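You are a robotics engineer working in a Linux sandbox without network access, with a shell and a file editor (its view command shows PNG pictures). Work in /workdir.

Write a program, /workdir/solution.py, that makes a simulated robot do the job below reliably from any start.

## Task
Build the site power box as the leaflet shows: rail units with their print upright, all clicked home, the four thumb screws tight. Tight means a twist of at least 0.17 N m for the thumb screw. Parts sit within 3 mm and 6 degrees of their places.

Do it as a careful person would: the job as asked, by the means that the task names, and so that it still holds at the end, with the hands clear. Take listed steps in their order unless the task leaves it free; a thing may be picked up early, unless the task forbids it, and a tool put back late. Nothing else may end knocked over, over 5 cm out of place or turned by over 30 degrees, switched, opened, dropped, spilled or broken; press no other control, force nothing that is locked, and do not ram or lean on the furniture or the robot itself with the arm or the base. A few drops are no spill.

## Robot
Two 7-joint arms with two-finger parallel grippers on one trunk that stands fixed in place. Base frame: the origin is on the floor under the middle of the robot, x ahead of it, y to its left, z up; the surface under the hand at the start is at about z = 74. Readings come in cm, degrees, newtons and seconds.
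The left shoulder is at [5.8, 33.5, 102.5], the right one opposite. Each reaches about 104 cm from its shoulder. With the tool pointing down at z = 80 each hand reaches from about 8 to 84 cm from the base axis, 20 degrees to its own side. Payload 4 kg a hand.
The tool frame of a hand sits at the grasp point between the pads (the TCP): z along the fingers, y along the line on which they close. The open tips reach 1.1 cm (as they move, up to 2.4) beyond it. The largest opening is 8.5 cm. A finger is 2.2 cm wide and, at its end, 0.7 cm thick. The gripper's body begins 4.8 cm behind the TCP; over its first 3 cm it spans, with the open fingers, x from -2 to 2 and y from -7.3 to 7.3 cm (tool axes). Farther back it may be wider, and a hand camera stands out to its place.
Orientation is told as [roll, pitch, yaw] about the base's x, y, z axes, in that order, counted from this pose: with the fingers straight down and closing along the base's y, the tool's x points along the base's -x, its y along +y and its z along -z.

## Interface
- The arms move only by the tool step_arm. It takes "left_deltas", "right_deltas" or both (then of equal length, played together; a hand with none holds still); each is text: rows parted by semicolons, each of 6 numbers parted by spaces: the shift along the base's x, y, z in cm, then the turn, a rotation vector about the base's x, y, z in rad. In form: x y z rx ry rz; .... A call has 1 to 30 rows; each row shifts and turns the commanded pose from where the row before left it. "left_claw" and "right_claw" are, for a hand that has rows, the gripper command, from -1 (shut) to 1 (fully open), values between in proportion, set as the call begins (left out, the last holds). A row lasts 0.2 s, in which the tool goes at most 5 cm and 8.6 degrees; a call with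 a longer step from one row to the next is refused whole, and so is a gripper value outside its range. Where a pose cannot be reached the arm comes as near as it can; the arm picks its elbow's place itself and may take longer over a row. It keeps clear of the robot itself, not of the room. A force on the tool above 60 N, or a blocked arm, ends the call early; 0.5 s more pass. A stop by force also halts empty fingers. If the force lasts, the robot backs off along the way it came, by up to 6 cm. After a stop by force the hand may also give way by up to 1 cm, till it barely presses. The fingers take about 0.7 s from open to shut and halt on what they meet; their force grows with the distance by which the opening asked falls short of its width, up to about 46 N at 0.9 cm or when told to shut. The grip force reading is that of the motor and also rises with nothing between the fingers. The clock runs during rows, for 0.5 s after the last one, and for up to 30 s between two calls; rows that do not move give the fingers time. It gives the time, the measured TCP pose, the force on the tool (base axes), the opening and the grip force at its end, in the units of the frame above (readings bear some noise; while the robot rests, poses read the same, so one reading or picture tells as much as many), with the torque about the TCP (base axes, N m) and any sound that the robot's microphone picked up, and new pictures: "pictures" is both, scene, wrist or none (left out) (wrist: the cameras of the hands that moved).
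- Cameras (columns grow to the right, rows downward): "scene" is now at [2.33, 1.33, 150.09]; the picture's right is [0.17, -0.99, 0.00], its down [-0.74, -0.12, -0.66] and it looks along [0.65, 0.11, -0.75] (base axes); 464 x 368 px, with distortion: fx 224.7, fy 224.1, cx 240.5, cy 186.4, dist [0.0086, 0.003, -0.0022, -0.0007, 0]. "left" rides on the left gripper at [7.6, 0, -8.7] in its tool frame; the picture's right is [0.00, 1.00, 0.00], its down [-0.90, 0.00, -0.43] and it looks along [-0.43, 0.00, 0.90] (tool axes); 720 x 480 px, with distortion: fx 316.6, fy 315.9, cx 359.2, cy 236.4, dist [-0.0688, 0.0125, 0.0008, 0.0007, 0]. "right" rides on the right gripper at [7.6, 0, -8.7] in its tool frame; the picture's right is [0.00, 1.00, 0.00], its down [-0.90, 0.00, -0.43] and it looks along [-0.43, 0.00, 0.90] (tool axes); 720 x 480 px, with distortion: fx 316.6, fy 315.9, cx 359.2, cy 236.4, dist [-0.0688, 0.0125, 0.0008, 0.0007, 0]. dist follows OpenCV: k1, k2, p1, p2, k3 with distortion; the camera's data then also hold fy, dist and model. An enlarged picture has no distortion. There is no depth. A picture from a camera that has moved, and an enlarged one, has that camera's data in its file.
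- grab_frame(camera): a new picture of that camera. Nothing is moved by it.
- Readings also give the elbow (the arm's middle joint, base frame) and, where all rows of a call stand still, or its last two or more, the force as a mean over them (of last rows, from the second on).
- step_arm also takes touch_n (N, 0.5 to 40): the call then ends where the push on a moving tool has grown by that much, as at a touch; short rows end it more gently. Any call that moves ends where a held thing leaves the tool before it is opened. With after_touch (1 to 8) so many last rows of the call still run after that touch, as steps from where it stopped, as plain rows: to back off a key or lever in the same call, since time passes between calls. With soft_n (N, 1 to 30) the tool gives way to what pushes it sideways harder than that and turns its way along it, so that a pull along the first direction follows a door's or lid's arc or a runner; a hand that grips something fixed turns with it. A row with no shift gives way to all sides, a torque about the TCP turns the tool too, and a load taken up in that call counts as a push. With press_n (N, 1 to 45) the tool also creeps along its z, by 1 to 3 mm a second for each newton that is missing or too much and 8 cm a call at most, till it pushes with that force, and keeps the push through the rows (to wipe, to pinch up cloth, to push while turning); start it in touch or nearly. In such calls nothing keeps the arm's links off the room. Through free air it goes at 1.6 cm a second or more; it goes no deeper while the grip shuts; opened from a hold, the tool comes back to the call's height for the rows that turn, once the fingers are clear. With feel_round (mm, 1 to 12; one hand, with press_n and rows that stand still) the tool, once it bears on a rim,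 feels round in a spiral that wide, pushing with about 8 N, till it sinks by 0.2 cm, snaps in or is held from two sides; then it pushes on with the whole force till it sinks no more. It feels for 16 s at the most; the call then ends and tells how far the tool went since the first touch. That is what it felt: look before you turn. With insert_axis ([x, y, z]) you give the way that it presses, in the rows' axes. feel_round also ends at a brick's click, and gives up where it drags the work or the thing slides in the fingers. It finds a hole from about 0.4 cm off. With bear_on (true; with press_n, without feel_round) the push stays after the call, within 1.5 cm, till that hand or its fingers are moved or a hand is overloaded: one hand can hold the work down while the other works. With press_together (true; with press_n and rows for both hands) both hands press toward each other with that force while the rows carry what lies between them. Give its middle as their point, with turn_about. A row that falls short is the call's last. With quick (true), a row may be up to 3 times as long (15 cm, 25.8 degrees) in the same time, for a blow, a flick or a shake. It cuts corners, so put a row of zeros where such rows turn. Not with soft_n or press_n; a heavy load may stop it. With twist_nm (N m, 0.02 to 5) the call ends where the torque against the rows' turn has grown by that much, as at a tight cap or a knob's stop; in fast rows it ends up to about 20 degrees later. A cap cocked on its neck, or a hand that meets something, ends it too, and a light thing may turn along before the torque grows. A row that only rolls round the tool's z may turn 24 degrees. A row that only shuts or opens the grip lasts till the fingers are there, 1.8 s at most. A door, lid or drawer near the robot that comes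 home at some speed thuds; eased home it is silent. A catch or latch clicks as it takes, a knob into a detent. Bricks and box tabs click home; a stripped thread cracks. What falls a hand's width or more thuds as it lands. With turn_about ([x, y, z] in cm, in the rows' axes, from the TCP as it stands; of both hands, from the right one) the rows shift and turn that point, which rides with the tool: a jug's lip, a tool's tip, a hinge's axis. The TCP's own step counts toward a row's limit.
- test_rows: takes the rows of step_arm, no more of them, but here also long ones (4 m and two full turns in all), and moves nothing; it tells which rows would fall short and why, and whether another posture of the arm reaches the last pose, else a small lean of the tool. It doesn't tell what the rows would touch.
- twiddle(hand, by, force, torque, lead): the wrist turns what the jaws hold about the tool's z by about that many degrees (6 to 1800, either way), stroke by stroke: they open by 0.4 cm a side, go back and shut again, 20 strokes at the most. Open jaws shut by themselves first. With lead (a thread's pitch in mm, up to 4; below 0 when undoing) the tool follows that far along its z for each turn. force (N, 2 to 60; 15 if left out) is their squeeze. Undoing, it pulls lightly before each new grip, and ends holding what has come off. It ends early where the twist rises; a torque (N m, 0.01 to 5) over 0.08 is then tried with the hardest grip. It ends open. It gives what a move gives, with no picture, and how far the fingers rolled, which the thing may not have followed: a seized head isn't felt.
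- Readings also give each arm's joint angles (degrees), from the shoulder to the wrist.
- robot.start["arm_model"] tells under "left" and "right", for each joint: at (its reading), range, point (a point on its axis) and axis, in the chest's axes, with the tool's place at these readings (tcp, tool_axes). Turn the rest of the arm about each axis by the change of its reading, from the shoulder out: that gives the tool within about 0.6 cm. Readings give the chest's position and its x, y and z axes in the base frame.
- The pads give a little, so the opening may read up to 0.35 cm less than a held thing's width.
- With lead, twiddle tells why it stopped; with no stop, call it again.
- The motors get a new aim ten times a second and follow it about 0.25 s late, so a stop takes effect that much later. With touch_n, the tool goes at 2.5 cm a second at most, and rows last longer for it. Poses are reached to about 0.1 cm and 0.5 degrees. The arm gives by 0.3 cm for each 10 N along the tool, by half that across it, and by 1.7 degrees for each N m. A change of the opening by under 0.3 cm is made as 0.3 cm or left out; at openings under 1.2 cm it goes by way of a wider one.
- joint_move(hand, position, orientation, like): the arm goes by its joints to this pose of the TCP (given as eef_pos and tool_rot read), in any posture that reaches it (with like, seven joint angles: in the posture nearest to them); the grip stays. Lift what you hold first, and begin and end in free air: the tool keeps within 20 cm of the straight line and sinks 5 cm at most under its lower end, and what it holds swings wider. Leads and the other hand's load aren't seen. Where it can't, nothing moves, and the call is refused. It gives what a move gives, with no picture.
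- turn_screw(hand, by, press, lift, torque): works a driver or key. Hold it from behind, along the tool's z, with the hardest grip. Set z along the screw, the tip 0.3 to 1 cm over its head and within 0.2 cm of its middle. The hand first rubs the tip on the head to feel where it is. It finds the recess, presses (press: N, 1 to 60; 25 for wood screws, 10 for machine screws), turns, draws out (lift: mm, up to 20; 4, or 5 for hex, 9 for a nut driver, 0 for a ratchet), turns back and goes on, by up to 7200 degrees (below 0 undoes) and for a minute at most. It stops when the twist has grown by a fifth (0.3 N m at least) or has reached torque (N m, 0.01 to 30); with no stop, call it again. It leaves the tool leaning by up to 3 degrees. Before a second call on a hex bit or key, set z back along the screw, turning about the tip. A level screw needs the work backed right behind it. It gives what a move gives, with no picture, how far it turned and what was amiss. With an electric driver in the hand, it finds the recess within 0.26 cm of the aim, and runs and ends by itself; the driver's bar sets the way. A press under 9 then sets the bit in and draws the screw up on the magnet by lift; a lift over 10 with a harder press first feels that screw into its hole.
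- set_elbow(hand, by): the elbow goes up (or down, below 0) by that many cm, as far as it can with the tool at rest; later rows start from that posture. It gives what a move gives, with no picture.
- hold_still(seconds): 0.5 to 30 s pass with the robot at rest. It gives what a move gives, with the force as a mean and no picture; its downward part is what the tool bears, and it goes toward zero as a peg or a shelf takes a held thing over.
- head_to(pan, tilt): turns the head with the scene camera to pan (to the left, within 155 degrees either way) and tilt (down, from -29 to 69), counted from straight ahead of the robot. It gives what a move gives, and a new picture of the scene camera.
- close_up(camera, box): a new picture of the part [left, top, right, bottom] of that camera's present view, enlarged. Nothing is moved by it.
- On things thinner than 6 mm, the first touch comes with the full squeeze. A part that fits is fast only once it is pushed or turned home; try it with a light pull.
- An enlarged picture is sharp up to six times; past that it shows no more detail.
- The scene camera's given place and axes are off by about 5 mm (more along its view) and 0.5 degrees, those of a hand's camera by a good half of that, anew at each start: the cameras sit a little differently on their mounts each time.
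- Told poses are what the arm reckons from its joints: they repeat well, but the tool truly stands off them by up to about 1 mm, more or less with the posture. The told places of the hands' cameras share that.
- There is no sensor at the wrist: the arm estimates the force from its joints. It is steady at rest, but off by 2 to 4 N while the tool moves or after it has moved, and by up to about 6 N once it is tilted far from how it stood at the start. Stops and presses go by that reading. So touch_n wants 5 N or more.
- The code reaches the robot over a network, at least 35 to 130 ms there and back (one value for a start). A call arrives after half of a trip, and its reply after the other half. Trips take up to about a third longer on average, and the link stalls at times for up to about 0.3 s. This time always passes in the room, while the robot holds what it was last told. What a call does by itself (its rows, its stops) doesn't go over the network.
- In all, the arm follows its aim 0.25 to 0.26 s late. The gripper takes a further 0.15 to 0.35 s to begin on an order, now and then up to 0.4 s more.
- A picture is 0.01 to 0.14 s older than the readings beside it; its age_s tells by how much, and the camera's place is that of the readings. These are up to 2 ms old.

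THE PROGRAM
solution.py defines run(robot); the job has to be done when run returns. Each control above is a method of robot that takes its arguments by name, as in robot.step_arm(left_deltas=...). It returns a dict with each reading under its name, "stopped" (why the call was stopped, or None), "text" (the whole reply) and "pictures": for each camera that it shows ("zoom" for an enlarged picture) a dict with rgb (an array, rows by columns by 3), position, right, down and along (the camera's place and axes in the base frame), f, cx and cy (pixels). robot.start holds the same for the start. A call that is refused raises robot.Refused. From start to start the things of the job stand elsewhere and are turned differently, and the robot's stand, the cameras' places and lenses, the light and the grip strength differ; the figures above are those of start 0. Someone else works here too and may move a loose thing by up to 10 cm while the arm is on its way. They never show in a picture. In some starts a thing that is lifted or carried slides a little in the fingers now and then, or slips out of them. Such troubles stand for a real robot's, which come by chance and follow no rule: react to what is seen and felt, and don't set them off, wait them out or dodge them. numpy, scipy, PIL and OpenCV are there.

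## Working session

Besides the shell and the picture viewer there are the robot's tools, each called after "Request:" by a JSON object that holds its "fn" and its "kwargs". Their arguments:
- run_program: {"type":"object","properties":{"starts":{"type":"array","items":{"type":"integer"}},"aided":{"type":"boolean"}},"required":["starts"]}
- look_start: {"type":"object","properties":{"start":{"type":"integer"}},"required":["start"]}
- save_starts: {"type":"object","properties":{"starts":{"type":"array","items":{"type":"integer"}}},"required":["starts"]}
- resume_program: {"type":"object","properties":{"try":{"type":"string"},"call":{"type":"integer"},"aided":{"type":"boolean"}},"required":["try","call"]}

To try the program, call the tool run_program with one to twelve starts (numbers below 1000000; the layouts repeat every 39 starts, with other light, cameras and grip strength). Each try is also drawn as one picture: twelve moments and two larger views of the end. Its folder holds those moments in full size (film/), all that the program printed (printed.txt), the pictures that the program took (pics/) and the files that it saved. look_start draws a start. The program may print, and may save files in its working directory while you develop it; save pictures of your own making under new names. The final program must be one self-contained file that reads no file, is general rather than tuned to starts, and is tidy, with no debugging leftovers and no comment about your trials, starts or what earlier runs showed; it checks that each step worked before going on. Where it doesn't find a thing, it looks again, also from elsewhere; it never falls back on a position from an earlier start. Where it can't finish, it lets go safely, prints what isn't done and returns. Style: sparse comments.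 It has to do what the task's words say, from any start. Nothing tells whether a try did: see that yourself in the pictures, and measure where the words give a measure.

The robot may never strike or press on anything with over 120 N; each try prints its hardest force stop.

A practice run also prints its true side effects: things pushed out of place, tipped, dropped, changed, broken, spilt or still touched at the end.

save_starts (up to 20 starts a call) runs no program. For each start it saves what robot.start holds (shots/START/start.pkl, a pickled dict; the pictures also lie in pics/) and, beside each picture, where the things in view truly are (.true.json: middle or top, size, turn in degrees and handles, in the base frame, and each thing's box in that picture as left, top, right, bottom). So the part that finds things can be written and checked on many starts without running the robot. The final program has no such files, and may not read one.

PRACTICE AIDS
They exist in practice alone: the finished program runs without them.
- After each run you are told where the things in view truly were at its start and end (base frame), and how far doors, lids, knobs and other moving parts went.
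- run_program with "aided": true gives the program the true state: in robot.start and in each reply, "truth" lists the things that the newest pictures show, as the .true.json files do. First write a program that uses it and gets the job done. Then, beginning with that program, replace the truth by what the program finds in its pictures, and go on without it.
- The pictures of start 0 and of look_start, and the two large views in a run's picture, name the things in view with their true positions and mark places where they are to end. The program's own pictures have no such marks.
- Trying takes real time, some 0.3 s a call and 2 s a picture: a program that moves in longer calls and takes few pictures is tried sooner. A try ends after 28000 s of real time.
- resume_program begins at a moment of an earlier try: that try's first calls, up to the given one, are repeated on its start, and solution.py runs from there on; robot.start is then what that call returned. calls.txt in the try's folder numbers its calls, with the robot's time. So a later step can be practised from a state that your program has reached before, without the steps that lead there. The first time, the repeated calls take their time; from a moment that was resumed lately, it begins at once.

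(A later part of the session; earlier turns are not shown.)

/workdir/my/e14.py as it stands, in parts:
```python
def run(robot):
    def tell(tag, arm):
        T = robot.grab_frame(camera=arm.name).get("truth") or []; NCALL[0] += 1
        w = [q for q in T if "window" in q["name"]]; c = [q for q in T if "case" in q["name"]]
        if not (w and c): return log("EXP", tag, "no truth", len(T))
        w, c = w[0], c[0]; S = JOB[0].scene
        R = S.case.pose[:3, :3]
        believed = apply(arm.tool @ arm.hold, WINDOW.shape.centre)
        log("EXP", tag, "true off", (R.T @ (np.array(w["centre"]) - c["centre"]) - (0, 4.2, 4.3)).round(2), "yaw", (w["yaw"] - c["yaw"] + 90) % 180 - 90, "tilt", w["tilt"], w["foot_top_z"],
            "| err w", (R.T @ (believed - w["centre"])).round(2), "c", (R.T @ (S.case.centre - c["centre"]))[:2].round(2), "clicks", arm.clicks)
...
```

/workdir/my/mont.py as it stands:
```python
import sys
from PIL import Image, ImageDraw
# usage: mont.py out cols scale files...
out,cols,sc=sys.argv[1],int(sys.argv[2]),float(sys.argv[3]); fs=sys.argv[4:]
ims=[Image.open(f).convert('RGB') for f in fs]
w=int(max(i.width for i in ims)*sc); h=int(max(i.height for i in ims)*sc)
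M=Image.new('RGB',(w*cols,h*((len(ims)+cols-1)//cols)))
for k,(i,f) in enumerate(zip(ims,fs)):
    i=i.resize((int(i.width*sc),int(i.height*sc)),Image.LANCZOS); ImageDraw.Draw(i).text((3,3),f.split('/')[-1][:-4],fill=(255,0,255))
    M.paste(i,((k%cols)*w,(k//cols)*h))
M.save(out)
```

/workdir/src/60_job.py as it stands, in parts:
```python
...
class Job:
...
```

Request:
{"fn": "run_program", "kwargs": {"starts": [491,452,467,464,474,488], "aided": true}}

```text
start 491: the program ran to its end; ended at 289 s after 144 calls; force stops 0; side effects: none; picture: runs/053_start491/film.png
truly, at the start (base frame, cm): power box case middle [69.0, 12.3, 76.7], turned -78.0 degrees; copper busbar middle [42.4, 9.0, 75.4], turned 94.0 degrees; cable gland middle [42.1, -4.9, 75.7], turned 112.0 degrees; power box cover middle [76.6, 54.6, 76.2], turned -80.0 degrees; main switch middle [69.7, -39.7, 75.8], turned 63.0 degrees; earth leakage trip middle [57.8, -39.1, 75.8], turned -136.0 degrees; surge arrester middle [81.0, -21.7, 77.0], turned -90.0 degrees; supply lamp middle [86.6, -31.5, 74.9], turned -162.0 degrees; circuit breaker middle [58.4, -26.1, 74.9], turned -86.0 degrees; circuit breaker middle [46.0, -38.0, 74.9], turned -164.0 degrees; circuit breaker middle [56.3, -10.8, 74.9], turned 177.0 degrees; neutral block middle [76.7, -12.4, 74.9], turned -161.0 degrees; earth block middle [67.8, -28.6, 77.0], turned -15.0 degrees; yellow site outlet middle [48.3, -16.7, 76.6], turned -59.0 degrees; blue site outlet middle [66.0, -13.0, 76.6], turned 97.0 degrees; blue site outlet middle [48.0, -27.6, 76.6], turned -94.0 degrees
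truly, at the end (base frame, cm): power box case middle [69.0, 12.3, 76.7], turned -78.0 degrees; cable gland middle [42.1, -4.9, 75.7], turned 112.0 degrees; power box cover middle [69.0, 12.2, 81.0], turned -78.0 degrees; main switch middle [71.0, 22.6, 78.0], turned -78.0 degrees; circuit breaker middle [46.0, -38.0, 74.9], turned -164.0 degrees; circuit breaker middle [56.3, -10.8, 74.9], turned 177.0 degrees; earth block middle [75.3, 2.8, 77.6], turned -78.0 degrees; yellow site outlet middle [62.1, 18.5, 78.5], turned -78.0 degrees; blue site outlet middle [48.0, -27.6, 76.6], turned -94.0 degrees; breaker window middle [73.1, 13.1, 81.0], turned 102.0 degrees; thumb screw middle [49.7, -5.0, 75.1], turned 99.0 degrees; thumb screw middle [48.1, 14.5, 75.1], turned 95.0 degrees; power box leaflet middle [93.8, 15.3, 87.3], turned -91.0 degrees
calls 144 cpu 85 real 390

start 452: the program ran to its end; ended at 324 s after 158 calls; force stops 0; side effects: none; picture: runs/053_start452/film.png
truly, at the start (base frame, cm): power box case middle [69.0, 12.3, 76.7], turned -78.0 degrees; copper busbar middle [42.3, 9.0, 75.4], turned 94.0 degrees; cable gland middle [42.1, -4.8, 75.7], turned 112.0 degrees; power box cover middle [76.6, 54.6, 76.2], turned -80.0 degrees; main switch middle [69.7, -39.6, 75.8], turned 63.0 degrees; earth leakage trip middle [57.8, -39.1, 75.8], turned -136.0 degrees; surge arrester middle [81.0, -21.7, 77.0], turned -90.0 degrees; supply lamp middle [86.6, -31.5, 74.9], turned -162.0 degrees; circuit breaker middle [58.4, -26.1, 74.9], turned -86.0 degrees; circuit breaker middle [46.0, -37.9, 74.9], turned -164.0 degrees; circuit breaker middle [56.3, -10.7, 74.9], turned 177.0 degrees; neutral block middle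 [76.7, -12.3, 74.9], turned -161.0 degrees; earth block middle [67.8, -28.6, 77.0], turned -15.0 degrees; yellow site outlet middle [48.3, -16.7, 76.6], turned -59.0 degrees; blue site outlet middle [66.0, -13.0, 76.6], turned 97.0 degrees; blue site outlet middle [48.0, -27.5, 76.6], turned -94.0 degrees
truly, at the end (base frame, cm): power box case middle [69.0, 12.3, 76.7], turned -78.0 degrees; copper busbar middle [42.3, 9.0, 75.4], turned 94.0 degrees; cable gland middle [42.1, -4.8, 75.7], turned 112.0 degrees; power box cover middle [69.0, 12.4, 81.0], turned -78.0 degrees; main switch middle [71.0, 22.7, 78.0], turned -78.0 degrees; circuit breaker middle [46.0, -37.9, 74.9], turned -164.0 degrees; circuit breaker middle [56.3, -10.7, 74.9], turned 177.0 degrees; earth block middle [75.3, 2.8, 77.6], turned -78.0 degrees; yellow site outlet middle [62.1, 18.6, 78.5], turned -78.0 degrees; blue site outlet middle [48.0, -27.5, 76.6], turned -94.0 degrees; breaker window middle [73.1, 13.3, 81.0], turned -78.0 degrees; thumb screw middle [48.1, 14.6, 75.1], turned 95.0 degrees; thumb screw middle [50.5, 23.7, 75.1], turned 10.0 degrees; power box leaflet middle [93.8, 15.3, 87.3], turned -91.0 degrees
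Mishap while fitting the main switch: the right arm was interrupted: stopped in row 4 (right hand): the held thing left the tool; the commanded pose is now the measured one.
calls 158 cpu 88 real 417

start 467: the program ran to its end; ended at 315 s after 152 calls; force stops 0; side effects: none; picture: runs/053_start467/film.png
truly, at the start (base frame, cm): power box case middle [70.0, -5.0, 76.7], turned -90.0 degrees; copper busbar middle [46.7, -4.5, 75.4], turned 94.0 degrees; cable gland middle [48.6, 33.4, 75.7], turned 5.0 degrees; power box cover middle [77.3, 29.3, 76.2], turned -95.0 degrees; main switch middle [76.5, -53.0, 75.8], turned -26.0 degrees; earth leakage trip middle [66.1, -60.1, 75.8], turned 8.0 degrees; surge arrester middle [93.5, -35.2, 74.9], turned 23.0 degrees; supply lamp middle [57.5, -28.2, 74.9], turned 171.0 degrees; circuit breaker middle [77.3, -35.4, 74.9], turned -152.0 degrees; circuit breaker middle [68.9, -25.5, 74.9], turned 149.0 degrees; circuit breaker middle [65.9, -40.6, 74.9], turned -90.0 degrees; neutral block middle [55.2, -58.0, 74.9], turned -160.0 degrees; earth block middle [45.7, -53.3, 74.9], turned 178.0 degrees; yellow site outlet middle [49.1, -21.0, 76.6], turned 95.0 degrees; blue site outlet middle [48.9, -32.0, 76.6], turned 83.0 degrees; blue site outlet middle [52.0, -43.6, 76.6], turned 23.0 degrees
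truly, at the end (base frame, cm): power box case middle [70.0, -5.0, 76.7], turned -90.0 degrees; copper busbar middle [46.7, -4.5, 75.4], turned 94.0 degrees; power box cover middle [70.1, -5.0, 81.0], turned -90.0 degrees; main switch middle [74.2, 4.7, 78.0], turned -90.0 degrees; supply lamp middle [57.5, -28.2, 74.9], turned 171.0 degrees; circuit breaker middle [68.9, -25.5, 74.9], turned 149.0 degrees; neutral block middle [55.2, -58.0, 74.9], turned -160.0 degrees; earth block middle [74.2, -15.6, 77.6], turned -90.0 degrees; yellow site outlet middle [64.6, 2.6, 78.5], turned -90.0 degrees; blue site outlet middle [48.9, -32.0, 76.6], turned 83.0 degrees; blue site outlet middle [52.0, -43.6, 76.6], turned 23.0 degrees; breaker window middle [74.3, -4.9, 81.0], turned 90.0 degrees; thumb screw middle [86.5, 0.4, 75.1], turned -132.0 degrees; thumb screw middle [87.5, -14.0, 75.1], turned -10.0 degrees; thumb screw middle [52.2, -2.6, 75.1], turned 72.0 degrees; power box leaflet middle [101.3, -5.7, 87.3], turned -89.0 degrees
calls 152 cpu 77 real 396

start 464: the program ran to its end; ended at 545 s after 313 calls; force stops 0; side effects: none; picture: runs/053_start464/film.png
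truly, at the start (base frame, cm): power box case middle [65.0, 0.0, 76.7], turned -90.0 degrees; copper busbar middle [45.7, -1.8, 75.4], turned -90.0 degrees; cable gland middle [49.8, 16.4, 75.7], turned 158.0 degrees; power box cover middle [68.7, 38.3, 76.2], turned -95.0 degrees; main switch middle [79.0, -15.6, 75.8], turned -176.0 degrees; earth leakage trip middle [77.7, -26.2, 75.8], turned 119.0 degrees; surge arrester middle [76.7, -52.1, 74.9], turned 39.0 degrees; supply lamp middle [72.1, -37.2, 74.9], turned -42.0 degrees; circuit breaker middle [53.5, -48.5, 74.9], turned 30.0 degrees; circuit breaker middle [60.9, -29.4, 74.9], turned -155.0 degrees; circuit breaker middle [63.4, -20.4, 74.9], turned -77.0 degrees; neutral block middle [43.8, -46.0, 74.9], turned 89.0 degrees; earth block middle [88.5, -38.9, 74.9], turned -166.0 degrees; yellow site outlet middle [60.8, -50.8, 76.6], turned 108.0 degrees; blue site outlet middle [45.6, -34.3, 76.6], turned 70.0 degrees; blue site outlet middle [57.1, -37.7, 76.6], turned 58.0 degrees
truly, at the end (base frame, cm): power box case middle [65.0, 0.0, 76.7], turned -90.0 degrees; copper busbar middle [45.7, -1.8, 75.4], turned -90.0 degrees; cable gland middle [49.8, 16.4, 75.7], turned 158.0 degrees; power box cover middle [65.0, 0.0, 81.0], turned -90.0 degrees; main switch middle [69.3, 9.7, 78.1], turned -91.0 degrees; circuit breaker middle [53.5, -48.5, 74.9], turned 30.0 degrees; neutral block middle [43.8, -46.0, 74.9], turned 89.0 degrees; earth block middle [69.2, -10.6, 77.6], turned -90.0 degrees; yellow site outlet middle [59.6, 7.6, 78.5], turned -90.0 degrees; blue site outlet middle [45.6, -34.3, 76.6], turned 70.0 degrees; blue site outlet middle [57.1, -37.7, 76.6], turned 58.0 degrees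; breaker window middle [69.2, 0.0, 81.0], turned 90.0 degrees; thumb screw middle [49.3, -14.5, 75.1], turned 15.0 degrees; thumb screw middle [41.4, 5.2, 75.1], turned 58.0 degrees; thumb screw middle [48.1, -19.7, 75.1], turned 74.0 degrees; thumb screw middle [42.7, -16.9, 75.1], turned 169.0 degrees
Mishap while fitting the cover: the fingers did not close on the cover.
Mishap while fitting the window: the window does not go into its place.
Mishap while fitting the window: the window does not go into its place.
calls 313 cpu 122 real 904

start 474: the program ran to its end; ended at 358 s after 191 calls; force stops 0; side effects: none; picture: runs/053_start474/film.png
truly, at the start (base frame, cm): power box case middle [64.4, -2.7, 76.7], turned -89.0 degrees; copper busbar middle [44.2, 4.1, 75.4], turned -113.0 degrees; cable gland middle [48.9, 20.2, 75.7], turned 165.0 degrees; power box cover middle [68.3, 33.2, 76.2], turned -104.0 degrees; main switch middle [60.7, -49.3, 75.8], turned -18.0 degrees; earth leakage trip middle [62.9, -31.6, 75.8], turned -178.0 degrees; surge arrester middle [71.2, -44.5, 74.9], turned -4.0 degrees; supply lamp middle [84.8, -42.4, 74.9], turned -67.0 degrees; circuit breaker middle [60.0, -21.4, 77.4], turned -84.0 degrees; circuit breaker middle [55.3, -25.2, 77.4], turned -90.0 degrees; circuit breaker middle [75.5, -25.9, 74.9], turned -163.0 degrees; neutral block middle [46.3, -44.5, 74.9], turned -60.0 degrees; earth block middle [56.9, -41.1, 74.9], turned -98.0 degrees; yellow site outlet middle [79.8, -15.8, 76.6], turned 180.0 degrees; blue site outlet middle [47.0, -13.7, 76.6], turned -36.0 degrees; blue site outlet middle [45.0, -27.0, 77.9], turned -76.0 degrees
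truly, at the end (base frame, cm): power box case middle [64.4, -2.7, 76.7], turned -89.0 degrees; copper busbar middle [44.2, 4.1, 75.4], turned -113.0 degrees; power box cover middle [64.4, -2.7, 81.0], turned -89.0 degrees; main switch middle [68.4, 7.1, 78.0], turned -89.0 degrees; earth leakage trip middle [62.9, -31.6, 75.8], turned -178.0 degrees; surge arrester middle [71.2, -44.5, 74.9], turned -4.0 degrees; supply lamp middle [84.8, -42.4, 74.9], turned -67.0 degrees; circuit breaker middle [60.0, -21.4, 77.4], turned -84.0 degrees; circuit breaker middle [55.3, -25.2, 77.4], turned -90.0 degrees; circuit breaker middle [75.5, -25.9, 74.9], turned -163.0 degrees; neutral block middle [46.3, -44.5, 74.9], turned -60.0 degrees; earth block middle [68.8, -13.2, 77.6], turned -89.0 degrees; yellow site outlet middle [58.8, 4.8, 78.5], turned -89.0 degrees; blue site outlet middle [47.0, -13.7, 76.6], turned -36.0 degrees; blue site outlet middle [45.0, -27.0, 77.9], turned -76.0 degrees; breaker window middle [68.6, -2.7, 81.0], turned 91.0 degrees
calls 191 cpu 91 real 518

start 488: the program ran to its end; ended at 377 s after 183 calls; force stops 0; side effects: none; picture: runs/053_start488/film.png
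truly, at the start (base frame, cm): power box case middle [65.7, 11.1, 76.7], turned -88.0 degrees; copper busbar middle [40.9, -14.5, 75.4], turned -91.0 degrees; cable gland middle [48.9, 35.0, 75.7], turned -4.0 degrees; power box cover middle [72.2, 47.6, 76.2], turned 91.0 degrees; main switch middle [63.9, -10.9, 75.8], turned 141.0 degrees; earth leakage trip middle [75.6, -10.9, 75.8], turned -75.0 degrees; surge arrester middle [52.3, -42.0, 74.9], turned -135.0 degrees; supply lamp middle [77.3, -35.5, 74.9], turned 161.0 degrees; circuit breaker middle [79.1, -28.1, 74.9], turned -122.0 degrees; circuit breaker middle [42.2, -30.3, 74.9], turned 145.0 degrees; circuit breaker middle [80.7, 3.3, 74.9], turned 172.0 degrees; neutral block middle [64.4, -34.3, 74.9], turned -95.0 degrees; earth block middle [64.9, -22.9, 74.9], turned -28.0 degrees; yellow site outlet middle [46.8, -10.6, 77.9], turned -102.0 degrees; blue site outlet middle [48.6, -19.7, 76.6], turned 155.0 degrees; blue site outlet middle [51.0, -29.5, 76.6], turned 58.0 degrees
truly, at the end (base frame, cm): power box case middle [65.7, 11.1, 76.7], turned -88.0 degrees; copper busbar middle [40.9, -14.5, 75.4], turned -91.0 degrees; power box cover middle [65.6, 11.0, 81.0], turned -88.0 degrees; main switch middle [69.6, 20.9, 78.0], turned -88.0 degrees; earth leakage trip middle [75.6, -10.9, 75.8], turned -75.0 degrees; surge arrester middle [52.3, -42.0, 74.9], turned -135.0 degrees; circuit breaker middle [42.2, -30.3, 74.9], turned 145.0 degrees; circuit breaker middle [80.7, 3.3, 74.9], turned 172.0 degrees; earth block middle [70.2, 0.6, 77.6], turned -88.0 degrees; yellow site outlet middle [60.1, 18.5, 78.5], turned -88.0 degrees; blue site outlet middle [48.6, -19.7, 76.6],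 turned 155.0 degrees; blue site outlet middle [51.0, -29.5, 76.6], turned 58.0 degrees; breaker window middle [69.8, 11.2, 81.0], turned -88.0 degrees; thumb screw middle [48.1, -2.6, 75.1], turned 150.0 degrees; thumb screw middle [50.9, 20.4, 75.1], turned 25.0 degrees; thumb screw middle [46.6, 7.3, 75.1], turned -49.0 degrees
Mishap while fitting the earth block: the earth block does not go into its place.
calls 183 cpu 104 real 473
```

```bash
cd /workdir && for d in runs/053_start*; do echo $d; sed -n '/READY/,$p' $d/log.txt | grep "EXP\|Traceback\|Error\|TAKE\|proud\|heard\|FAILED" | sed -E 's/^#([0-9]+).*heard/  #\1 heard/; s/^EXP //; s/ +/ /g; s/true off //' | cut -c1-150; done
```

```text
runs/053_start452
TAKE window left cost 4.3 w5.4 tilt 15/15 [49.92 46.39 74. ] t0 h85 -> seat
hover [-0.02 -0. 5.3 ] yaw 0.0 tilt 1 [85.0, 87.7] | err w [ 0.04 -0.01 -0.07] c [0.05 0.01] clicks 0
 proud -0.01
touch [-0.02 -0. 0.1 ] yaw 0.0 tilt 0 [79.9, 82.3] | err w [ 0.09 0.02 -0.11] c [0.05 0.01] clicks 0
 #154 heard: snap
press [-0.12 0.02 -0. ] yaw 0.0 tilt 0 [79.8, 82.2] | err w [ 0.09 0.02 -0.17] c [0.05 0.01] clicks 1
end [-0.12 0.02 -0. ] yaw 0.0 tilt 0 [79.8, 82.2] | err w [0.08 0.04 2.31] c [0.05 0.01] clicks 1
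runs/053_start464
TAKE window left cost 4.4 w5.4 tilt 15/15 [51.28 32.9 74. ] t0 h-93 -> seat
hover [-1.53 0.09 5.3 ] yaw 0.0 tilt 0 [85.1, 87.6] | err w [ 1.35 0.07 -0.12] c [-0.11 0.14] clicks 0
 proud 0.45
 proud 0.33
 proud 0.27
touch [-1.53 0.09 0.4 ] yaw 0.0 tilt 2 [79.8, 83.0] | err w [ 1.31 0.03 -0.12] c [-0.11 0.14] clicks 0
press [-1.53 0.09 0.4 ] yaw 0.0 tilt 2 [79.8, 83.0] | err w [ 1.3 0.09 -0.15] c [-0.11 0.14] clicks 0
harder [-1.53 0.09 0.4 ] yaw 0.0 tilt 2 [79.8, 83.0] | err w [ 1.3 0.06 -0.15] c [-0.11 0.14] clicks 0
hover [-1.11 0.1 5.5 ] yaw 0.0 tilt 1 [85.2, 87.8] | err w [ 1.3 0.08 -0.13] c [-0.1 0.18] clicks 0
 proud 0.35
 proud 0.30
touch [-0.71 0.1 0.4 ] yaw 0.0 tilt 2 [79.8, 83.0] | err w [ 1.29 0.08 -0.1 ] c [-0.1 0.18] clicks 0
press [-0.81 0.2 0.4 ] yaw 0.0 tilt 2 [79.8, 83.0] | err w [ 1.32 0.01 -0.11] c [-0.1 0.18] clicks 0
harder [-0.81 0.2 0.4 ] yaw 0.0 tilt 2 [79.8, 83.0] | err w [ 1.33 0.02 -0.1 ] c [-0.1 0.18] clicks 0
hover [-1.71 0.1 5.4 ] yaw 0.0 tilt 0 [85.1, 87.7] | err w [ 1.36 0.11 -0.16] c [-0.11 0.2 ] clicks 0
 proud 0.38
 proud 0.23
touch [-1.41 0.1 0.4 ] yaw 0.0 tilt 2 [79.8, 83.0] | err w [ 1.3 0.12 -0.17] c [-0.11 0.2 ] clicks 0
press [-1.51 0.2 0.4 ] yaw 0.0 tilt 2 [79.8, 83.0] | err w [ 1.33 0.03 -0.17] c [-0.11 0.2 ] clicks 0
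harder [-1.51 0.2 0.4 ] yaw 0.0 tilt 2 [79.8, 83.0] | err w [ 1.34 0.03 -0.17] c [-0.11 0.2 ] clicks 0
FAILED the window does not go into its place 
TAKE window left cost 4.4 w5.4 tilt 15/15 [67.2 29.8 74. ] t0 h-92 -> seat
hover [1. 0. 5.4] yaw 0.0 tilt 0 [85.2, 87.6] | err w [-0.97 0. -0.13] c [0.06 0.04] clicks 0
 proud 0.80
 proud 0.79
 proud 0.78
 proud 0.79
 proud 0.78
 proud 0.92
 proud 0.74
hover [ 0.8 -0.1 5.5] yaw 0.0 tilt 0 [85.3, 87.8] | err w [-0.98 0.05 -0.12] c [0.04 0.04] clicks 0
 proud 0.33
 proud 0.43
 #251 heard: pop
 proud 0.39
 proud -0.15
touch [ 0.5 -0.1 -0. ] yaw 0.0 tilt 0 [79.8, 82.2] | err w [-0.94 0. -0.14] c [0.04 0.04] clicks -1
press [ 0.6 0. -0. ] yaw 0.0 tilt 0 [79.8, 82.2] | err w [-0.91 0.06 -0.55] c [0.04 0.04] clicks -1
harder [ 0.6 0. -0. ] yaw 0.0 tilt 0 [79.8, 82.2] | err w [-0.9 0.07 -0.55] c [0.04 0.04] clicks -1
hover [1.19 0. 5.8 ] yaw 0.0 tilt 1 [85.4, 88.2] | err w [-0.89 0.04 -0.02] c [0.05 0. ] clicks -1
 proud 0.86
 proud 0.84
 proud 0.84
 proud 0.85
 proud 0.97
 proud 0.83
 proud 0.97
FAILED the window does not go into its place 
TAKE window left cost 4.4 w5.4 tilt 15/15 [67.01 28.57 74. ] t0 h90 -> seat
hover [ 0.09 -0.1 5.3 ] yaw 0.0 tilt 0 [85.1, 87.5] | err w [-0. 0.04 -0.12] c [ 0.05 -0.07] clicks 0
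 proud -0.02
touch [-0.01 -0. 0.1 ] yaw 0.0 tilt 0 [79.9, 82.3] | err w [ 0.06 -0.03 -0.12] c [ 0.05 -0.07] clicks 0
 #309 heard: snap
press [-0.01 0.1 -0. ] yaw 0.0 tilt 0 [79.8, 82.2] | err w [ 0.12 -0.04 -0.24] c [ 0.05 -0.07] clicks 1
end [-0.01 -0. -0. ] yaw 0.0 tilt 0 [79.8, 82.2] | err w [ 0.12 -0.1 2.23] c [ 0.05 -0.07] clicks 1
runs/053_start467
TAKE window left cost 10.9 w5.4 tilt 30/30 [58.52 33.2 74. ] t0 h-85 -> seat
hover [-0.09 -0.1 5.3 ] yaw 0.0 tilt 0 [85.1, 87.5] | err w [ 0.05 0.01 -0.06] c [-0.07 0. ] clicks 0
 proud 0.04
touch [-0.09 0. 0.1 ] yaw 0.0 tilt 0 [79.9, 82.3] | err w [ 0.03 0.05 -0.06] c [-0.07 0. ] clicks 0
 #148 heard: snap
press [ 0.01 0.1 -0. ] yaw 0.0 tilt 0 [79.8, 82.2] | err w [ 0. -0.01 -0.13] c [-0.07 0. ] clicks 1
end [-0.09 0.1 -0. ] yaw 0.0 tilt 0 [79.8, 82.2] | err w [ 0.05 -0.2 2.29] c [-0.07 0. ] clicks 1
runs/053_start474
TAKE window left cost 4.4 w5.4 tilt 15/15 [48.79 36.81 74. ] t0 h84 -> seat
hover [0.28 0.1 5.5 ] yaw 0.0 tilt 1 [85.2, 87.8] | err w [-0.41 -0.05 -0.17] c [-0.14 -0. ] clicks 0
 proud 0.14
touch [0.38 0.09 0.3 ] yaw 0.0 tilt 1 [79.9, 82.7] | err w [-0.41 -0.03 -0.15] c [-0.14 -0. ] clicks 0
press [0.38 0.09 0.3 ] yaw 0.0 tilt 1 [79.9, 82.7] | err w [-0.44 -0. -0.23] c [-0.14 -0. ] clicks 0
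harder [0.28 0.1 0.3 ] yaw 0.0 tilt 1 [79.8, 82.7] | err w [-0.38 -0.03 -0.28] c [-0.14 -0. ] clicks 0
hover [0.48 0.09 5.5 ] yaw 0.0 tilt 1 [85.2, 87.9] | err w [-0.39 0. -0.16] c [-0.15 0.09] clicks 0
 proud 0.39
 proud 0.22
touch [0.78 0.09 0.4 ] yaw 0.0 tilt 2 [79.8, 83.0] | err w [-0.45 0. -0.19] c [-0.15 0.09] clicks 0
press [0.78 0.19 0.4 ] yaw 0.0 tilt 2 [79.8, 83.0] | err w [-0.45 -0.02 -0.2 ] c [-0.15 0.09] clicks 0
harder [0.78 0.19 0.4 ] yaw 0.0 tilt 2 [79.8, 83.0] | err w [-0.45 -0.02 -0.21] c [-0.15 0.09] clicks 0
hover [ 0.07 -0. 5.6 ] yaw 0.0 tilt 1 [85.2, 88.0] | err w [-0.39 0.11 -0.22] c [-0.12 0.07] clicks 0
 proud -0.07
touch [0.08 0.1 0.1 ] yaw 0.0 tilt 0 [79.9, 82.4] | err w [-0.4 0.06 -0.17] c [-0.12 0.07] clicks 0
 #187 heard: snap
press [ 0.08 0.1 -0. ] yaw 0.0 tilt 0 [79.8, 82.2] | err w [-0.44 0.01 -0.25] c [-0.12 0.07] clicks 1
end [ 0.07 -0. -0. ] yaw 0.0 tilt 0 [79.8, 82.2] | err w [-0.44 0.12 2.24] c [-0.12 0.07] clicks 1
runs/053_start488
TAKE window left cost 3.4 w5.4 tilt 0/0 [51.41 51.93 74. ] t0 h-89 -> seat
hover [ 0.02 -0.1 5.5 ] yaw 0.0 tilt 1 [85.2, 87.8] | err w [-0.06 -0.17 -0.16] c [-0.02 -0.32] clicks 0
 proud 0.01
touch [0.03 0. 0.1 ] yaw 0.0 tilt 0 [79.9, 82.4] | err w [-0.09 -0.19 -0.09] c [-0.02 -0.32] clicks 0
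 #179 heard: snap
press [ 0.03 0. -0. ] yaw 0.0 tilt 0 [79.8, 82.2] | err w [-0.06 -0.18 -0.15] c [-0.02 -0.32] clicks 1
end [ 0.02 -0.1 -0. ] yaw 0.0 tilt 0 [79.8, 82.2] | err w [-0.05 -0.22 2.33] c [-0.02 -0.32] clicks 1
runs/053_start491
TAKE window left cost 4.3 w5.4 tilt 0/0 [49.78 46.36 74. ] t0 h84 -> seat
hover [ 0.09 -0.12 5.4 ] yaw 1.0 tilt 1 [85.0, 87.9] | err w [-0.11 0.02 0.01] c [-0. -0.12] clicks 0
 proud 0.19
touch [ 0.11 -0.02 0.2 ] yaw 0.0 tilt 0 [79.9, 82.4] | err w [-0.07 -0.01 -0. ] c [-0. -0.12] clicks 0
 #140 heard: snap
press [ 0.11 -0.02 -0. ] yaw 0.0 tilt 0 [79.8, 82.2] | err w [-0.09 0.02 -0.01] c [-0. -0.12] clicks 1
end [ 0.11 -0.02 -0. ] yaw 0.0 tilt 0 [79.8, 82.2] | err w [-0.15 -0.16 2.34] c [-0. -0.12] clicks 1
```

```bash
cd /workdir && grep -n "window" runs/053_start464/log.txt | grep "look\|NOTE\|TAKE" | sed -E 's/odd.*window/ window/' | cut -c1-140; grep -n "window" runs/053_start474/log.txt | grep "look\|NOTE\|TAKE" | sed -E 's/odd.*window/ window/' | cut -c1-140; for s in 464 474; do grep -B2 "TAKE window" runs/053_start$s/log.txt | grep -o "v[0-9]\{3\}" | sed "s#.*#runs/053_start$s/&.jpg#"; done > /tmp/l.txt; cat /tmp/l.txt; python my/mont.py /tmp/m.png 2 1.0 $(cat /tmp/l.txt)
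```

```text
43:  look v045  window 0.86 d1.17o 
138:  look v119  window 0.52 d0.48o 
174:  look v150  window 0.82 d0.42o 
175:TAKE window left  cost 4.4 w5.4 tilt 15/15 [51.28 32.9  74.  ] t0 h-93  -> seat
249:  look v211  window 0.68 d0.49o 
250:TAKE window left  cost 4.4 w5.4 tilt 15/15 [67.2 29.8 74. ] t0 h-92  -> seat
359:  look v298  window 0.75 d0.47o 
360:TAKE window left  cost 4.4 w5.4 tilt 15/15 [67.01 28.57 74.  ] t0 h90  -> seat
45:  look v047  window 0.90 d0.48o 
152:  look v131  window 0.85 d0.16o 
172:  look v149  window 0.96 d0.29o 
173:TAKE window left  cost 4.4 w5.4 tilt 15/15 [48.79 36.81 74.  ] t0 h84  -> seat
runs/053_start464/v150.jpg
runs/053_start464/v211.jpg
runs/053_start464/v298.jpg
runs/053_start474/v149.jpg
```

View /tmp/m.png

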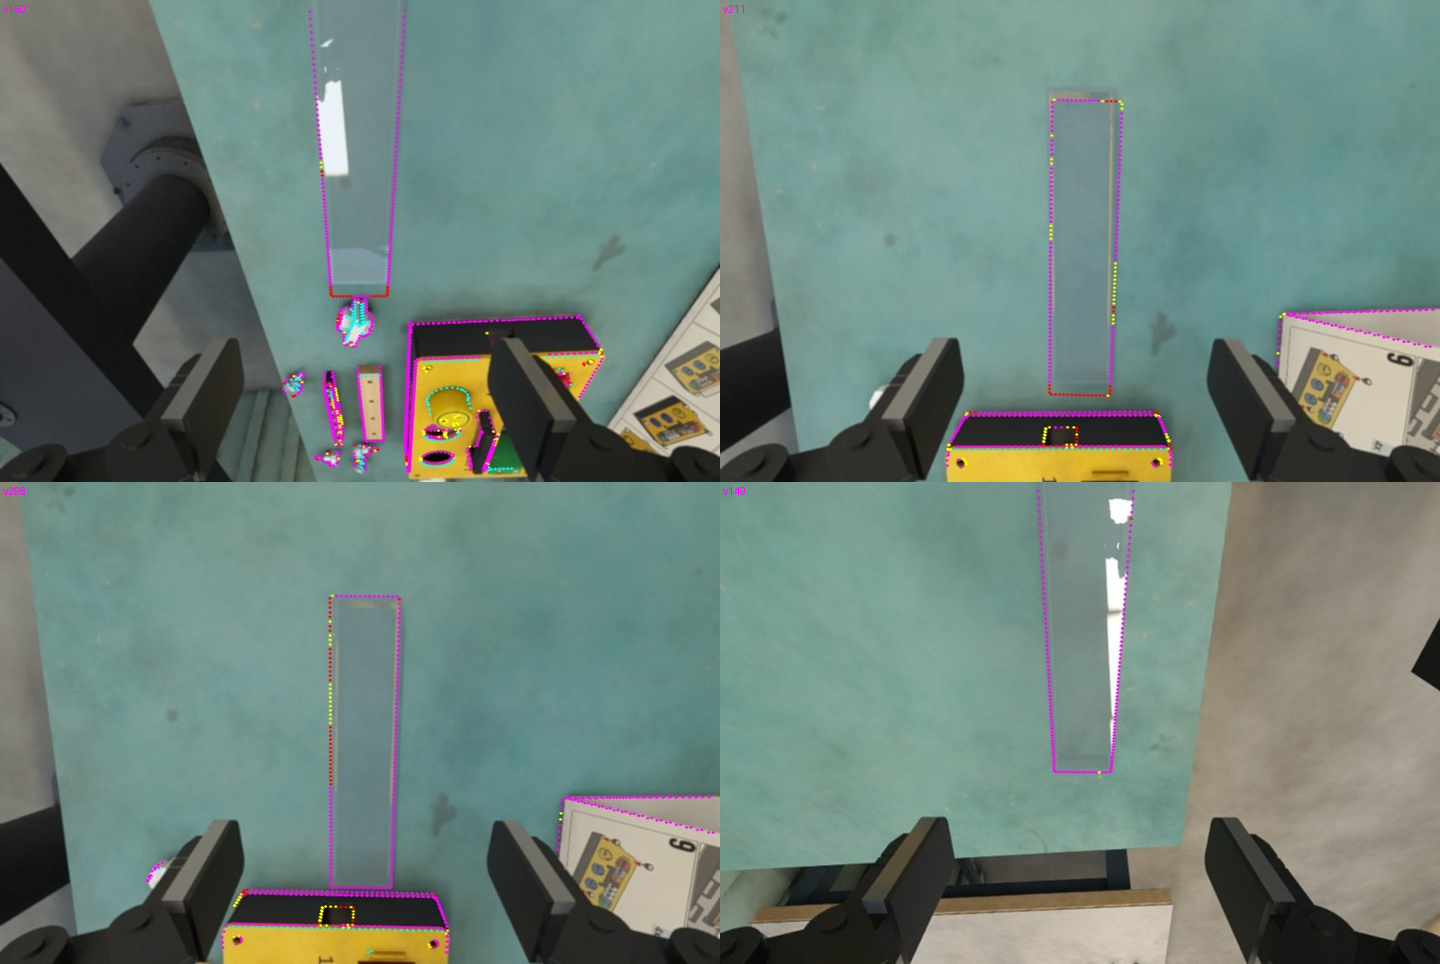

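```bash
cd /workdir
sed -n '/== earth block/,/== yellow/p' runs/053_start488/log.txt | sed -E 's/ +/ /g' | cut -c1-170 | head -90
```

```text
== earth block at call 72 cpu 71 real 272
#73 175s step_ Ldeltas=14 Lclaw=1.0 | [ 35.93 47.98 104.86] t0 F[-3. -3. -1.] g8.50 
#74 178s step_ Rdeltas=10 Rclaw=1.0 | [ 63.13 -23.93 83.4 ] t30 F[ 1. -1. 1.] g8.50 
 look v075 odd [] neutra 0.97 d0.00 e[-0.2 0.1 0. ]; earth 0.87 d0.12o e[-0. 0.1 0. ]; blue o 0.70 d0.16 e[-0.3 -0. 0. ]; blue o 0.83 d0.39o e[-0.3 0.2 0. ]; thumb 0.72 d
TAKE earth block right cost 17.8 w8.0 tilt 30/60 [ 62.17 -21.35 74.9 ] t90 h89 -> [ 63.6 -12.7 74. ] t0 h-88
#76 180s step_ Rdeltas=2 Rclaw=1.0 | [ 64.83 -22.81 79.27] t30 F[-1. 0. 1.] g8.50 
#77 182s step_ Rdeltas=2 touch_n=12 | [ 64.96 -22.78 75.86] t30 F[0. 1. 1.] g8.50 
#78 184s step_ Rdeltas=1 Rclaw=-1.0 | [ 64.93 -22.76 75.86] t30 F[-1. 1. 1.] g8.01 
#79 185s step_ Rdeltas=2 | [ 64.94 -22.75 77.4 ] t30 F[ 1. 0. -1.] g8.01 
#80 190s step_ Rdeltas=21 | [ 63.66 -13.53 79.73] t60 F[0. 1. 0.] g8.01 
 look v081 odd [] case 0.92 d0.38o e[0.1 0.1 0. ]; earth 0.99 d0.41o e[0.1 0. 0. ]
 hold 0.91 [-0.01 0.07 0.03] [ 0.3 -0.4 -0.1] e[ 0.1 0. -0. ]
#82 191s step_ Rdeltas=1 | [ 63.55 -13.66 79.71] t61 F[1. 2. 1.] g8.01 
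#83 193s step_ Rdeltas=2 touch_n=10 | [ 63.55 -13.66 77.06] t61 F[0. 2. 5.] g8.01 
#84 194s step_ Rdeltas=1 Rclaw=1.0 | [ 63.54 -13.65 76.88] t61 F[0. 2. 2.] g8.50 
#85 195s step_ Rdeltas=2 | [ 63.58 -13.72 79.44] t61 F[-0. 1. -1.] g8.50 
== earth block at call 85 cpu 75 real 294
#86 200s step_ Rdeltas=18 Rclaw=1.0 | [ 35.96 -48.07 105.02] t0 F[0. 2. 1.] g8.50 
#87 204s step_ Ldeltas=18 Lclaw=1.0 | [ 63.5 -11.52 88.8 ] t15 F[-2. -2. -2.] g8.50 
 look v088 odd [] earth 0.89 d0.31o e[-0.1 0.2 0. ]; yellow 0.82 d0.00o e[-0.4 0. 0. ]; blue o 0.78 d0.21o e[-0.2 -0. 0. ]; thumb 0.89 d0.19o ; earth 0.97 d0.27o e[-0.2 0
TAKE earth block left cost 2.3 w4.5 tilt 15/15 [ 63.34 -12.64 74. ] t0 h-88 -> seat
#89 206s step_ Ldeltas=2 Lclaw=0.31 | [ 63.33 -12.03 84.33] t15 F[-2. 1. -1.] g5.63 
#90 208s step_ Ldeltas=2 touch_n=12 | [ 63.27 -12.16 80.83] t15 F[-3. -1. 0.] g5.63 
#91 210s step_ Ldeltas=1 Lclaw=-1.0 | [ 63.29 -12.2 80.87] t15 F[-2. -2. 0.] g4.48 
#92 211s step_ Ldeltas=2 | [ 63.35 -12.24 82.41] t15 F[-2. -2. -2.] g4.48 
#93 213s step_ Ldeltas=6 | [70.26 1.12 88.18] t15 F[-0. -1. 1.] g4.48 
 look v094 odd [] circui 0.92 d0.14o e[-0.2 0.2 0. ]
 hold 0.99 [ 0.09 -0.08 -0.07] [ 0.7 1.2 -0. ] e[-0.1 0. -0. ]
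#95 214s step_ Ldeltas=1 | [70.23 1.24 88.24] t16 F[-0. -0. 1.] g4.48 
#96 218s step_ Ldeltas=5 touch_n=10 | [70.35 1.18 81.9 ] t16 F[-1. -1. 1.] g4.48 STOP 5 : touch 
 proud 0.48
#97 221s step_ Ldeltas=5 touch_n=40 | [70.4 1.13 81.85] t16 F[-1. -2. 2.] g4.51 STOP 5 : touch 
#98 223s step_ Ldeltas=7 | [70.32 1.16 81.85] t16 F[ 0. -2. 1.] g4.51 
#99 224s step_ Ldeltas=4 touch_n=7 | [70.3 1.2 82.79] t16 F[-2. -3. -2.] g4.51 
#100 225s step_ Ldeltas=2 | [70.33 1.14 84.31] t16 F[ 1. -1. -2.] g4.51 
#101 227s step_ Ldeltas=4 | [70.31 1.21 88.1 ] t16 F[ 0. -1. -3.] g4.51 
 look v102 odd [] circui 0.89 d0.10o e[-0.2 0.2 0. ]
 hold 0.98 [-0.03 0.01 -0.08] [ 0.4 0.7 -0.1] e[-0.1 0. 0. ]
#103 228s step_ Ldeltas=1 | [70.2 1.23 88.14] t17 F[ 0. -1. -3.] g4.51 
#104 232s step_ Ldeltas=5 touch_n=10 | [70.28 1.23 81.87] t17 F[-0. -2. -1.] g4.51 STOP 5 : touch 
 proud 0.54
#105 234s step_ Ldeltas=5 touch_n=40 | [70.14 1.16 81.62] t17 F[-5. 0. -2.] g4.51 STOP 4 : touch 
#106 236s step_ Ldeltas=7 | [70.11 1.2 81.64] t17 F[-3. -1. -1.] g4.51 
#107 237s step_ Ldeltas=4 touch_n=7 | [70.25 1.19 82.81] t17 F[-0. -2. -1.] g4.51 
#108 238s step_ Ldeltas=2 | [70.26 1.17 84.26] t17 F[ 1. -2. -3.] g4.51 
#109 240s step_ Ldeltas=4 | [70.22 1.23 88.28] t17 F[ 0. -5. -1.] g4.51 
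 look v110 odd [] circui 0.91 d0.05o e[-0.2 0.2 0. ]
 hold 0.98 [0.05 0.01 0.03] [0.2 0.4 0.1] e[-0.1 0.1 0. ]
#111 241s step_ Ldeltas=1 | [70.24 1.15 88.22] t17 F[-0. -4. -0.] g4.51 
#112 245s step_ Ldeltas=5 touch_n=10 | [70.28 1.23 81.86] t17 F[-1. -0. 1.] g4.51 STOP 5 : touch 
 proud 0.49
#113 247s step_ Ldeltas=5 touch_n=40 | [70.17 1.18 81.55] t17 F[-3. 0. -1.] g4.51 STOP 5 : touch 
#114 249s step_ Ldeltas=7 | [70.1 1.24 81.59] t18 F[-3. -0. -2.] g4.51 
#115 250s step_ Ldeltas=4 touch_n=7 | [70.33 1.17 82.77] t18 F[-1. -2. -1.] g4.51 
FAILED the earth block does not go into its place 
#116 260s step_ Ldeltas=2 | [70.26 1.17 84.23] t18 F[ 0. -3. 1.] g4.51 
#117 262s step_ Ldeltas=7 | [63.54 -8.71 82.89] t18 F[-1. -2. -0.] g4.51 
 look v118 odd [] earth 0.93 d0.07o e[-0.2 0.2 0. ]; thumb 0.89 d0.01o 
 hold 0.98 [-0.03 -0.01 -0.03] [ 0.1 -0. 0. ] e[-0.1 0. -0. ]
#119 264s step_ Ldeltas=1 | [63.58 -8.7 82.94] t18 F[-1. -2. -0.] g4.51 
#120 265s step_ Ldeltas=2 touch_n=10 | [63.58 -8.74 80.77] t18 F[-2. -1. 0.] g4.51 
#121 267s step_ Ldeltas=1 Lclaw=0.31 | [63.57 -8.73 80.66] t18 F[-3. -2. 1.] g5.60 
#122 268s step_ Ldeltas=2 | [63.64 -8.68 83.26] t18 F[-2. -1. 0.] g5.60 
== earth block at call 122 cpu 87 real 366
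#123 274s step_ Ldeltas=26 Lclaw=1.0 | [63.62 -7.96 88.87] t15 F[-0. -0. -2.] g8.47 
 look v124 odd [] case 0.88 d0.13o e[-0. 0.1 0. ]; earth 0.91 d0.14o e[-0. 0.2 0. ]; yellow 0.85 d0.21o e[-0.3 0.2 0. ]; thumb 0.78 d0.08o ; earth 0.95 d0.07o e[-0. 0.2 0
TAKE earth block left cost 2.2 w4.5 tilt 15/15 [63.65 -9.22 74. ] t0 h-88 -> seat
#125 276s step_ Ldeltas=2 Lclaw=0.31 | [63.56 -8.73 84.34] t15 F[-2. -1. -1.] g5.60 
#126 278s step_ Ldeltas=2 touch_n=12 | [63.71 -8.81 80.85] t15 F[1. 0. 0.] g5.60 
#127 280s step_ Ldeltas=1 Lclaw=-1.0 | [63.71 -8.8 80.88] t15 F[1. 0. 0.] g4.48 
#128 280s step_ Ldeltas=2 | [63.65 -8.77 82.4 ] t15 F[-1. 0. -1.] g4.48 
#129 282s step_ Ldeltas=5 | [70.18 1.23 88.26] t15 F[ 1. 0. -2.] g4.48 
 look v130 odd [] case 0.93 d0.10o e[-0.1 0.1 0. ]; screw 0.92 d0.13o ; earth 0.91 d0.08o e[-0.1 0.1 0. ]; circui 0.90 d0.14o e[-0.1 0.1 0. ]
 hold 0.97 [-0.12 -0.01 0.05] [-0.3 -0. -0. ] e[-0.1 0.1 -0.1]
#131 284s step_ Ldeltas=1 | [70.08 1.12 88.31] t15 F[ 1. 0. -1.] g4.48 
#132 288s step_ Ldeltas=5 touch_n=10 | [70.1 1.12 81.62] t15 F[-1. -1. -1.] g4.48 STOP 5 : touch 
 proud 0.06
#133 290s step_ Ldeltas=5 touch_n=40 | [70.12 1.21 81.48] t16 F[-3. 1. 2.] g4.48 STOP 4 : touch heard: snap
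#134 291s step_ Ldeltas=1 Lclaw=0.31 | [70.09 1.05 81.35] t15 F[-1. -2. -1.] g5.60 
#135 292s step_ Ldeltas=2 | [69.99 1.06 83.91] t15 F[-2. -1. -2.] g5.60 
== yellow outlet at call 135 cpu 89 real 385
```

```bash
cd /workdir && sed -n 1,95p src/35_room.py
```

```text
# ---------------------------------------------------------------- room to move, ways to hold

class Relief:
    """The height of the table and of all that stands on it, grown by several margins."""
    CELL = 0.125
    MARGINS = (0.125, 0.5, 1.25, 2.0)

    def __init__(self, table, parts):
        self.origin = table - TABLE_HALF
        heights = np.full((2 * TABLE_HALF / self.CELL).astype(int), TABLE_Z, np.float32)
        for shape, at in parts:
            for index in np.flatnonzero(~shape.hollow):
                cells = (apply(at, shape.solids[index])[:, :2] - self.origin) / self.CELL
                low, high = np.clip([cells.min(0), cells.max(0) + 2], 0, heights.shape).astype(int)
                window = heights[low[0]:high[0], low[1]:high[1]]
                if window.size:
                    inside = cv2.fillConvexPoly(np.zeros(window.shape, np.uint8), cv2.convexHull(np.int32((cells - low)[:, ::-1] * 8)), 1, shift=3)
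                    xs, ys = [self.origin[k] + self.CELL * np.arange(low[k], high[k]) for k in (0, 1)]
                    tops = [-(a * xs[:, None] + b * ys + d) / c for a, b, c, d in shape.planes[shape.owner == index] @ inv(at) if c > 0.3]
                    np.maximum(window, np.min(tops, 0) * inside, out=window)
        widths = [2 * round(margin / self.CELL) + 1 for margin in self.MARGINS]
        kernels = [cv2.getStructuringElement(cv2.MORPH_ELLIPSE if w < 30 else cv2.MORPH_RECT, (w, w)) for w in widths]
        self.levels = [cv2.dilate(heights, kernel) + margin for kernel, margin in zip(kernels, self.MARGINS)]

    def under(self, points, level):
        cells = np.clip(((points[..., :2] - self.origin) / self.CELL + 0.5).astype(int), 0, np.subtract(self.levels[0].shape, 1))
        return self.levels[level][cells[..., 0], cells[..., 1]]

    def brink(self, poses):
        """By how much poses are too near the table's edge for a part that may fall and tumble there."""
        return np.maximum(20 - np.min(TABLE_HALF - np.abs(poses[..., :2, 3] - self.origin - TABLE_HALF), -1), 0)

    def lacking(self, poses, points, level):
        """How much higher each pose has to be for its points to be clear."""
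        points = apply(poses, points)
        return (self.under(points, level) - points[..., 2]).max(-1)


@lru_cache(64)
def hand_points(shut, opening):
    tips, links, body = hand_boxes(shut, opening)
    tips = box_points(tips, 0.4)
    return tips[(tips[:, 2] > fingertip(shut) - 0.7) | (np.abs(tips[:, 0]) > 0.74)], box_points(links, 1.1), box_points(body, 2.5)


@lru_cache(64)
def bulk_points(kind):
    corners = kind.shape.corners
    return box_points([np.transpose([corners.min(0), corners.max(0)])], 2.0)


def has_room(tools, widths, openings, relief, give=0.0):
    """Whether the hand, opened for a grasp, is clear of the relief at each tool pose."""
    result = np.zeros(len(tools), bool)
    widths, openings = np.broadcast_to(widths, len(tools)), np.broadcast_to(openings, len(tools))
    for width, opening in set(zip(widths, openings)):
        alike = np.flatnonzero((widths == width) & (openings == opening))
        for rest in np.array_split(alike, len(alike) // 2000 + 1):
            for level, points in enumerate(hand_points(width, opening)):
                rest = rest[relief.lacking(tools[rest], points, level) < give]
            result[rest] = True
    return result


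class Grasp(NamedTuple):
    """A tool pose in a part's frame, the gaps shut and open, and how much less than its width the shut gap may be."""
    tool: np.ndarray
    width: float
    opening: float
    cost: float
    family: int
    slack: float = 0.45


class Grasps(list):
    """Grasps, also as arrays; those of one family differ only in their place."""

    def __init__(self, grasps):
        super().__init__(grasps)
        self.tools, self.widths, self.openings, self.costs, self.families, _ = map(np.array, zip(*self))


def roomy_and_tight(tool, width, cost, family, *slack):
    return [Grasp(tool, width, min(width + room, WIDEST), cost + extra, family, *slack) for room, extra in ((1.1, 0), (0.55, 1.5))]


@lru_cache(None)
def grasps_of(kind, spare):
    """The ways to hold a kind by two faces; the spare holds are for awkward cases."""
    found = []
    for width, half, (bottom, top), frame, (least, most), extra in [*kind.holds, *kind.spare * spare]:
        face = grid(spaced(-half, half, 0.15), [0], spaced(bottom, top, 0.15))
        tips, links, body = hand_boxes(width + 0.3, width + 0.3)
```

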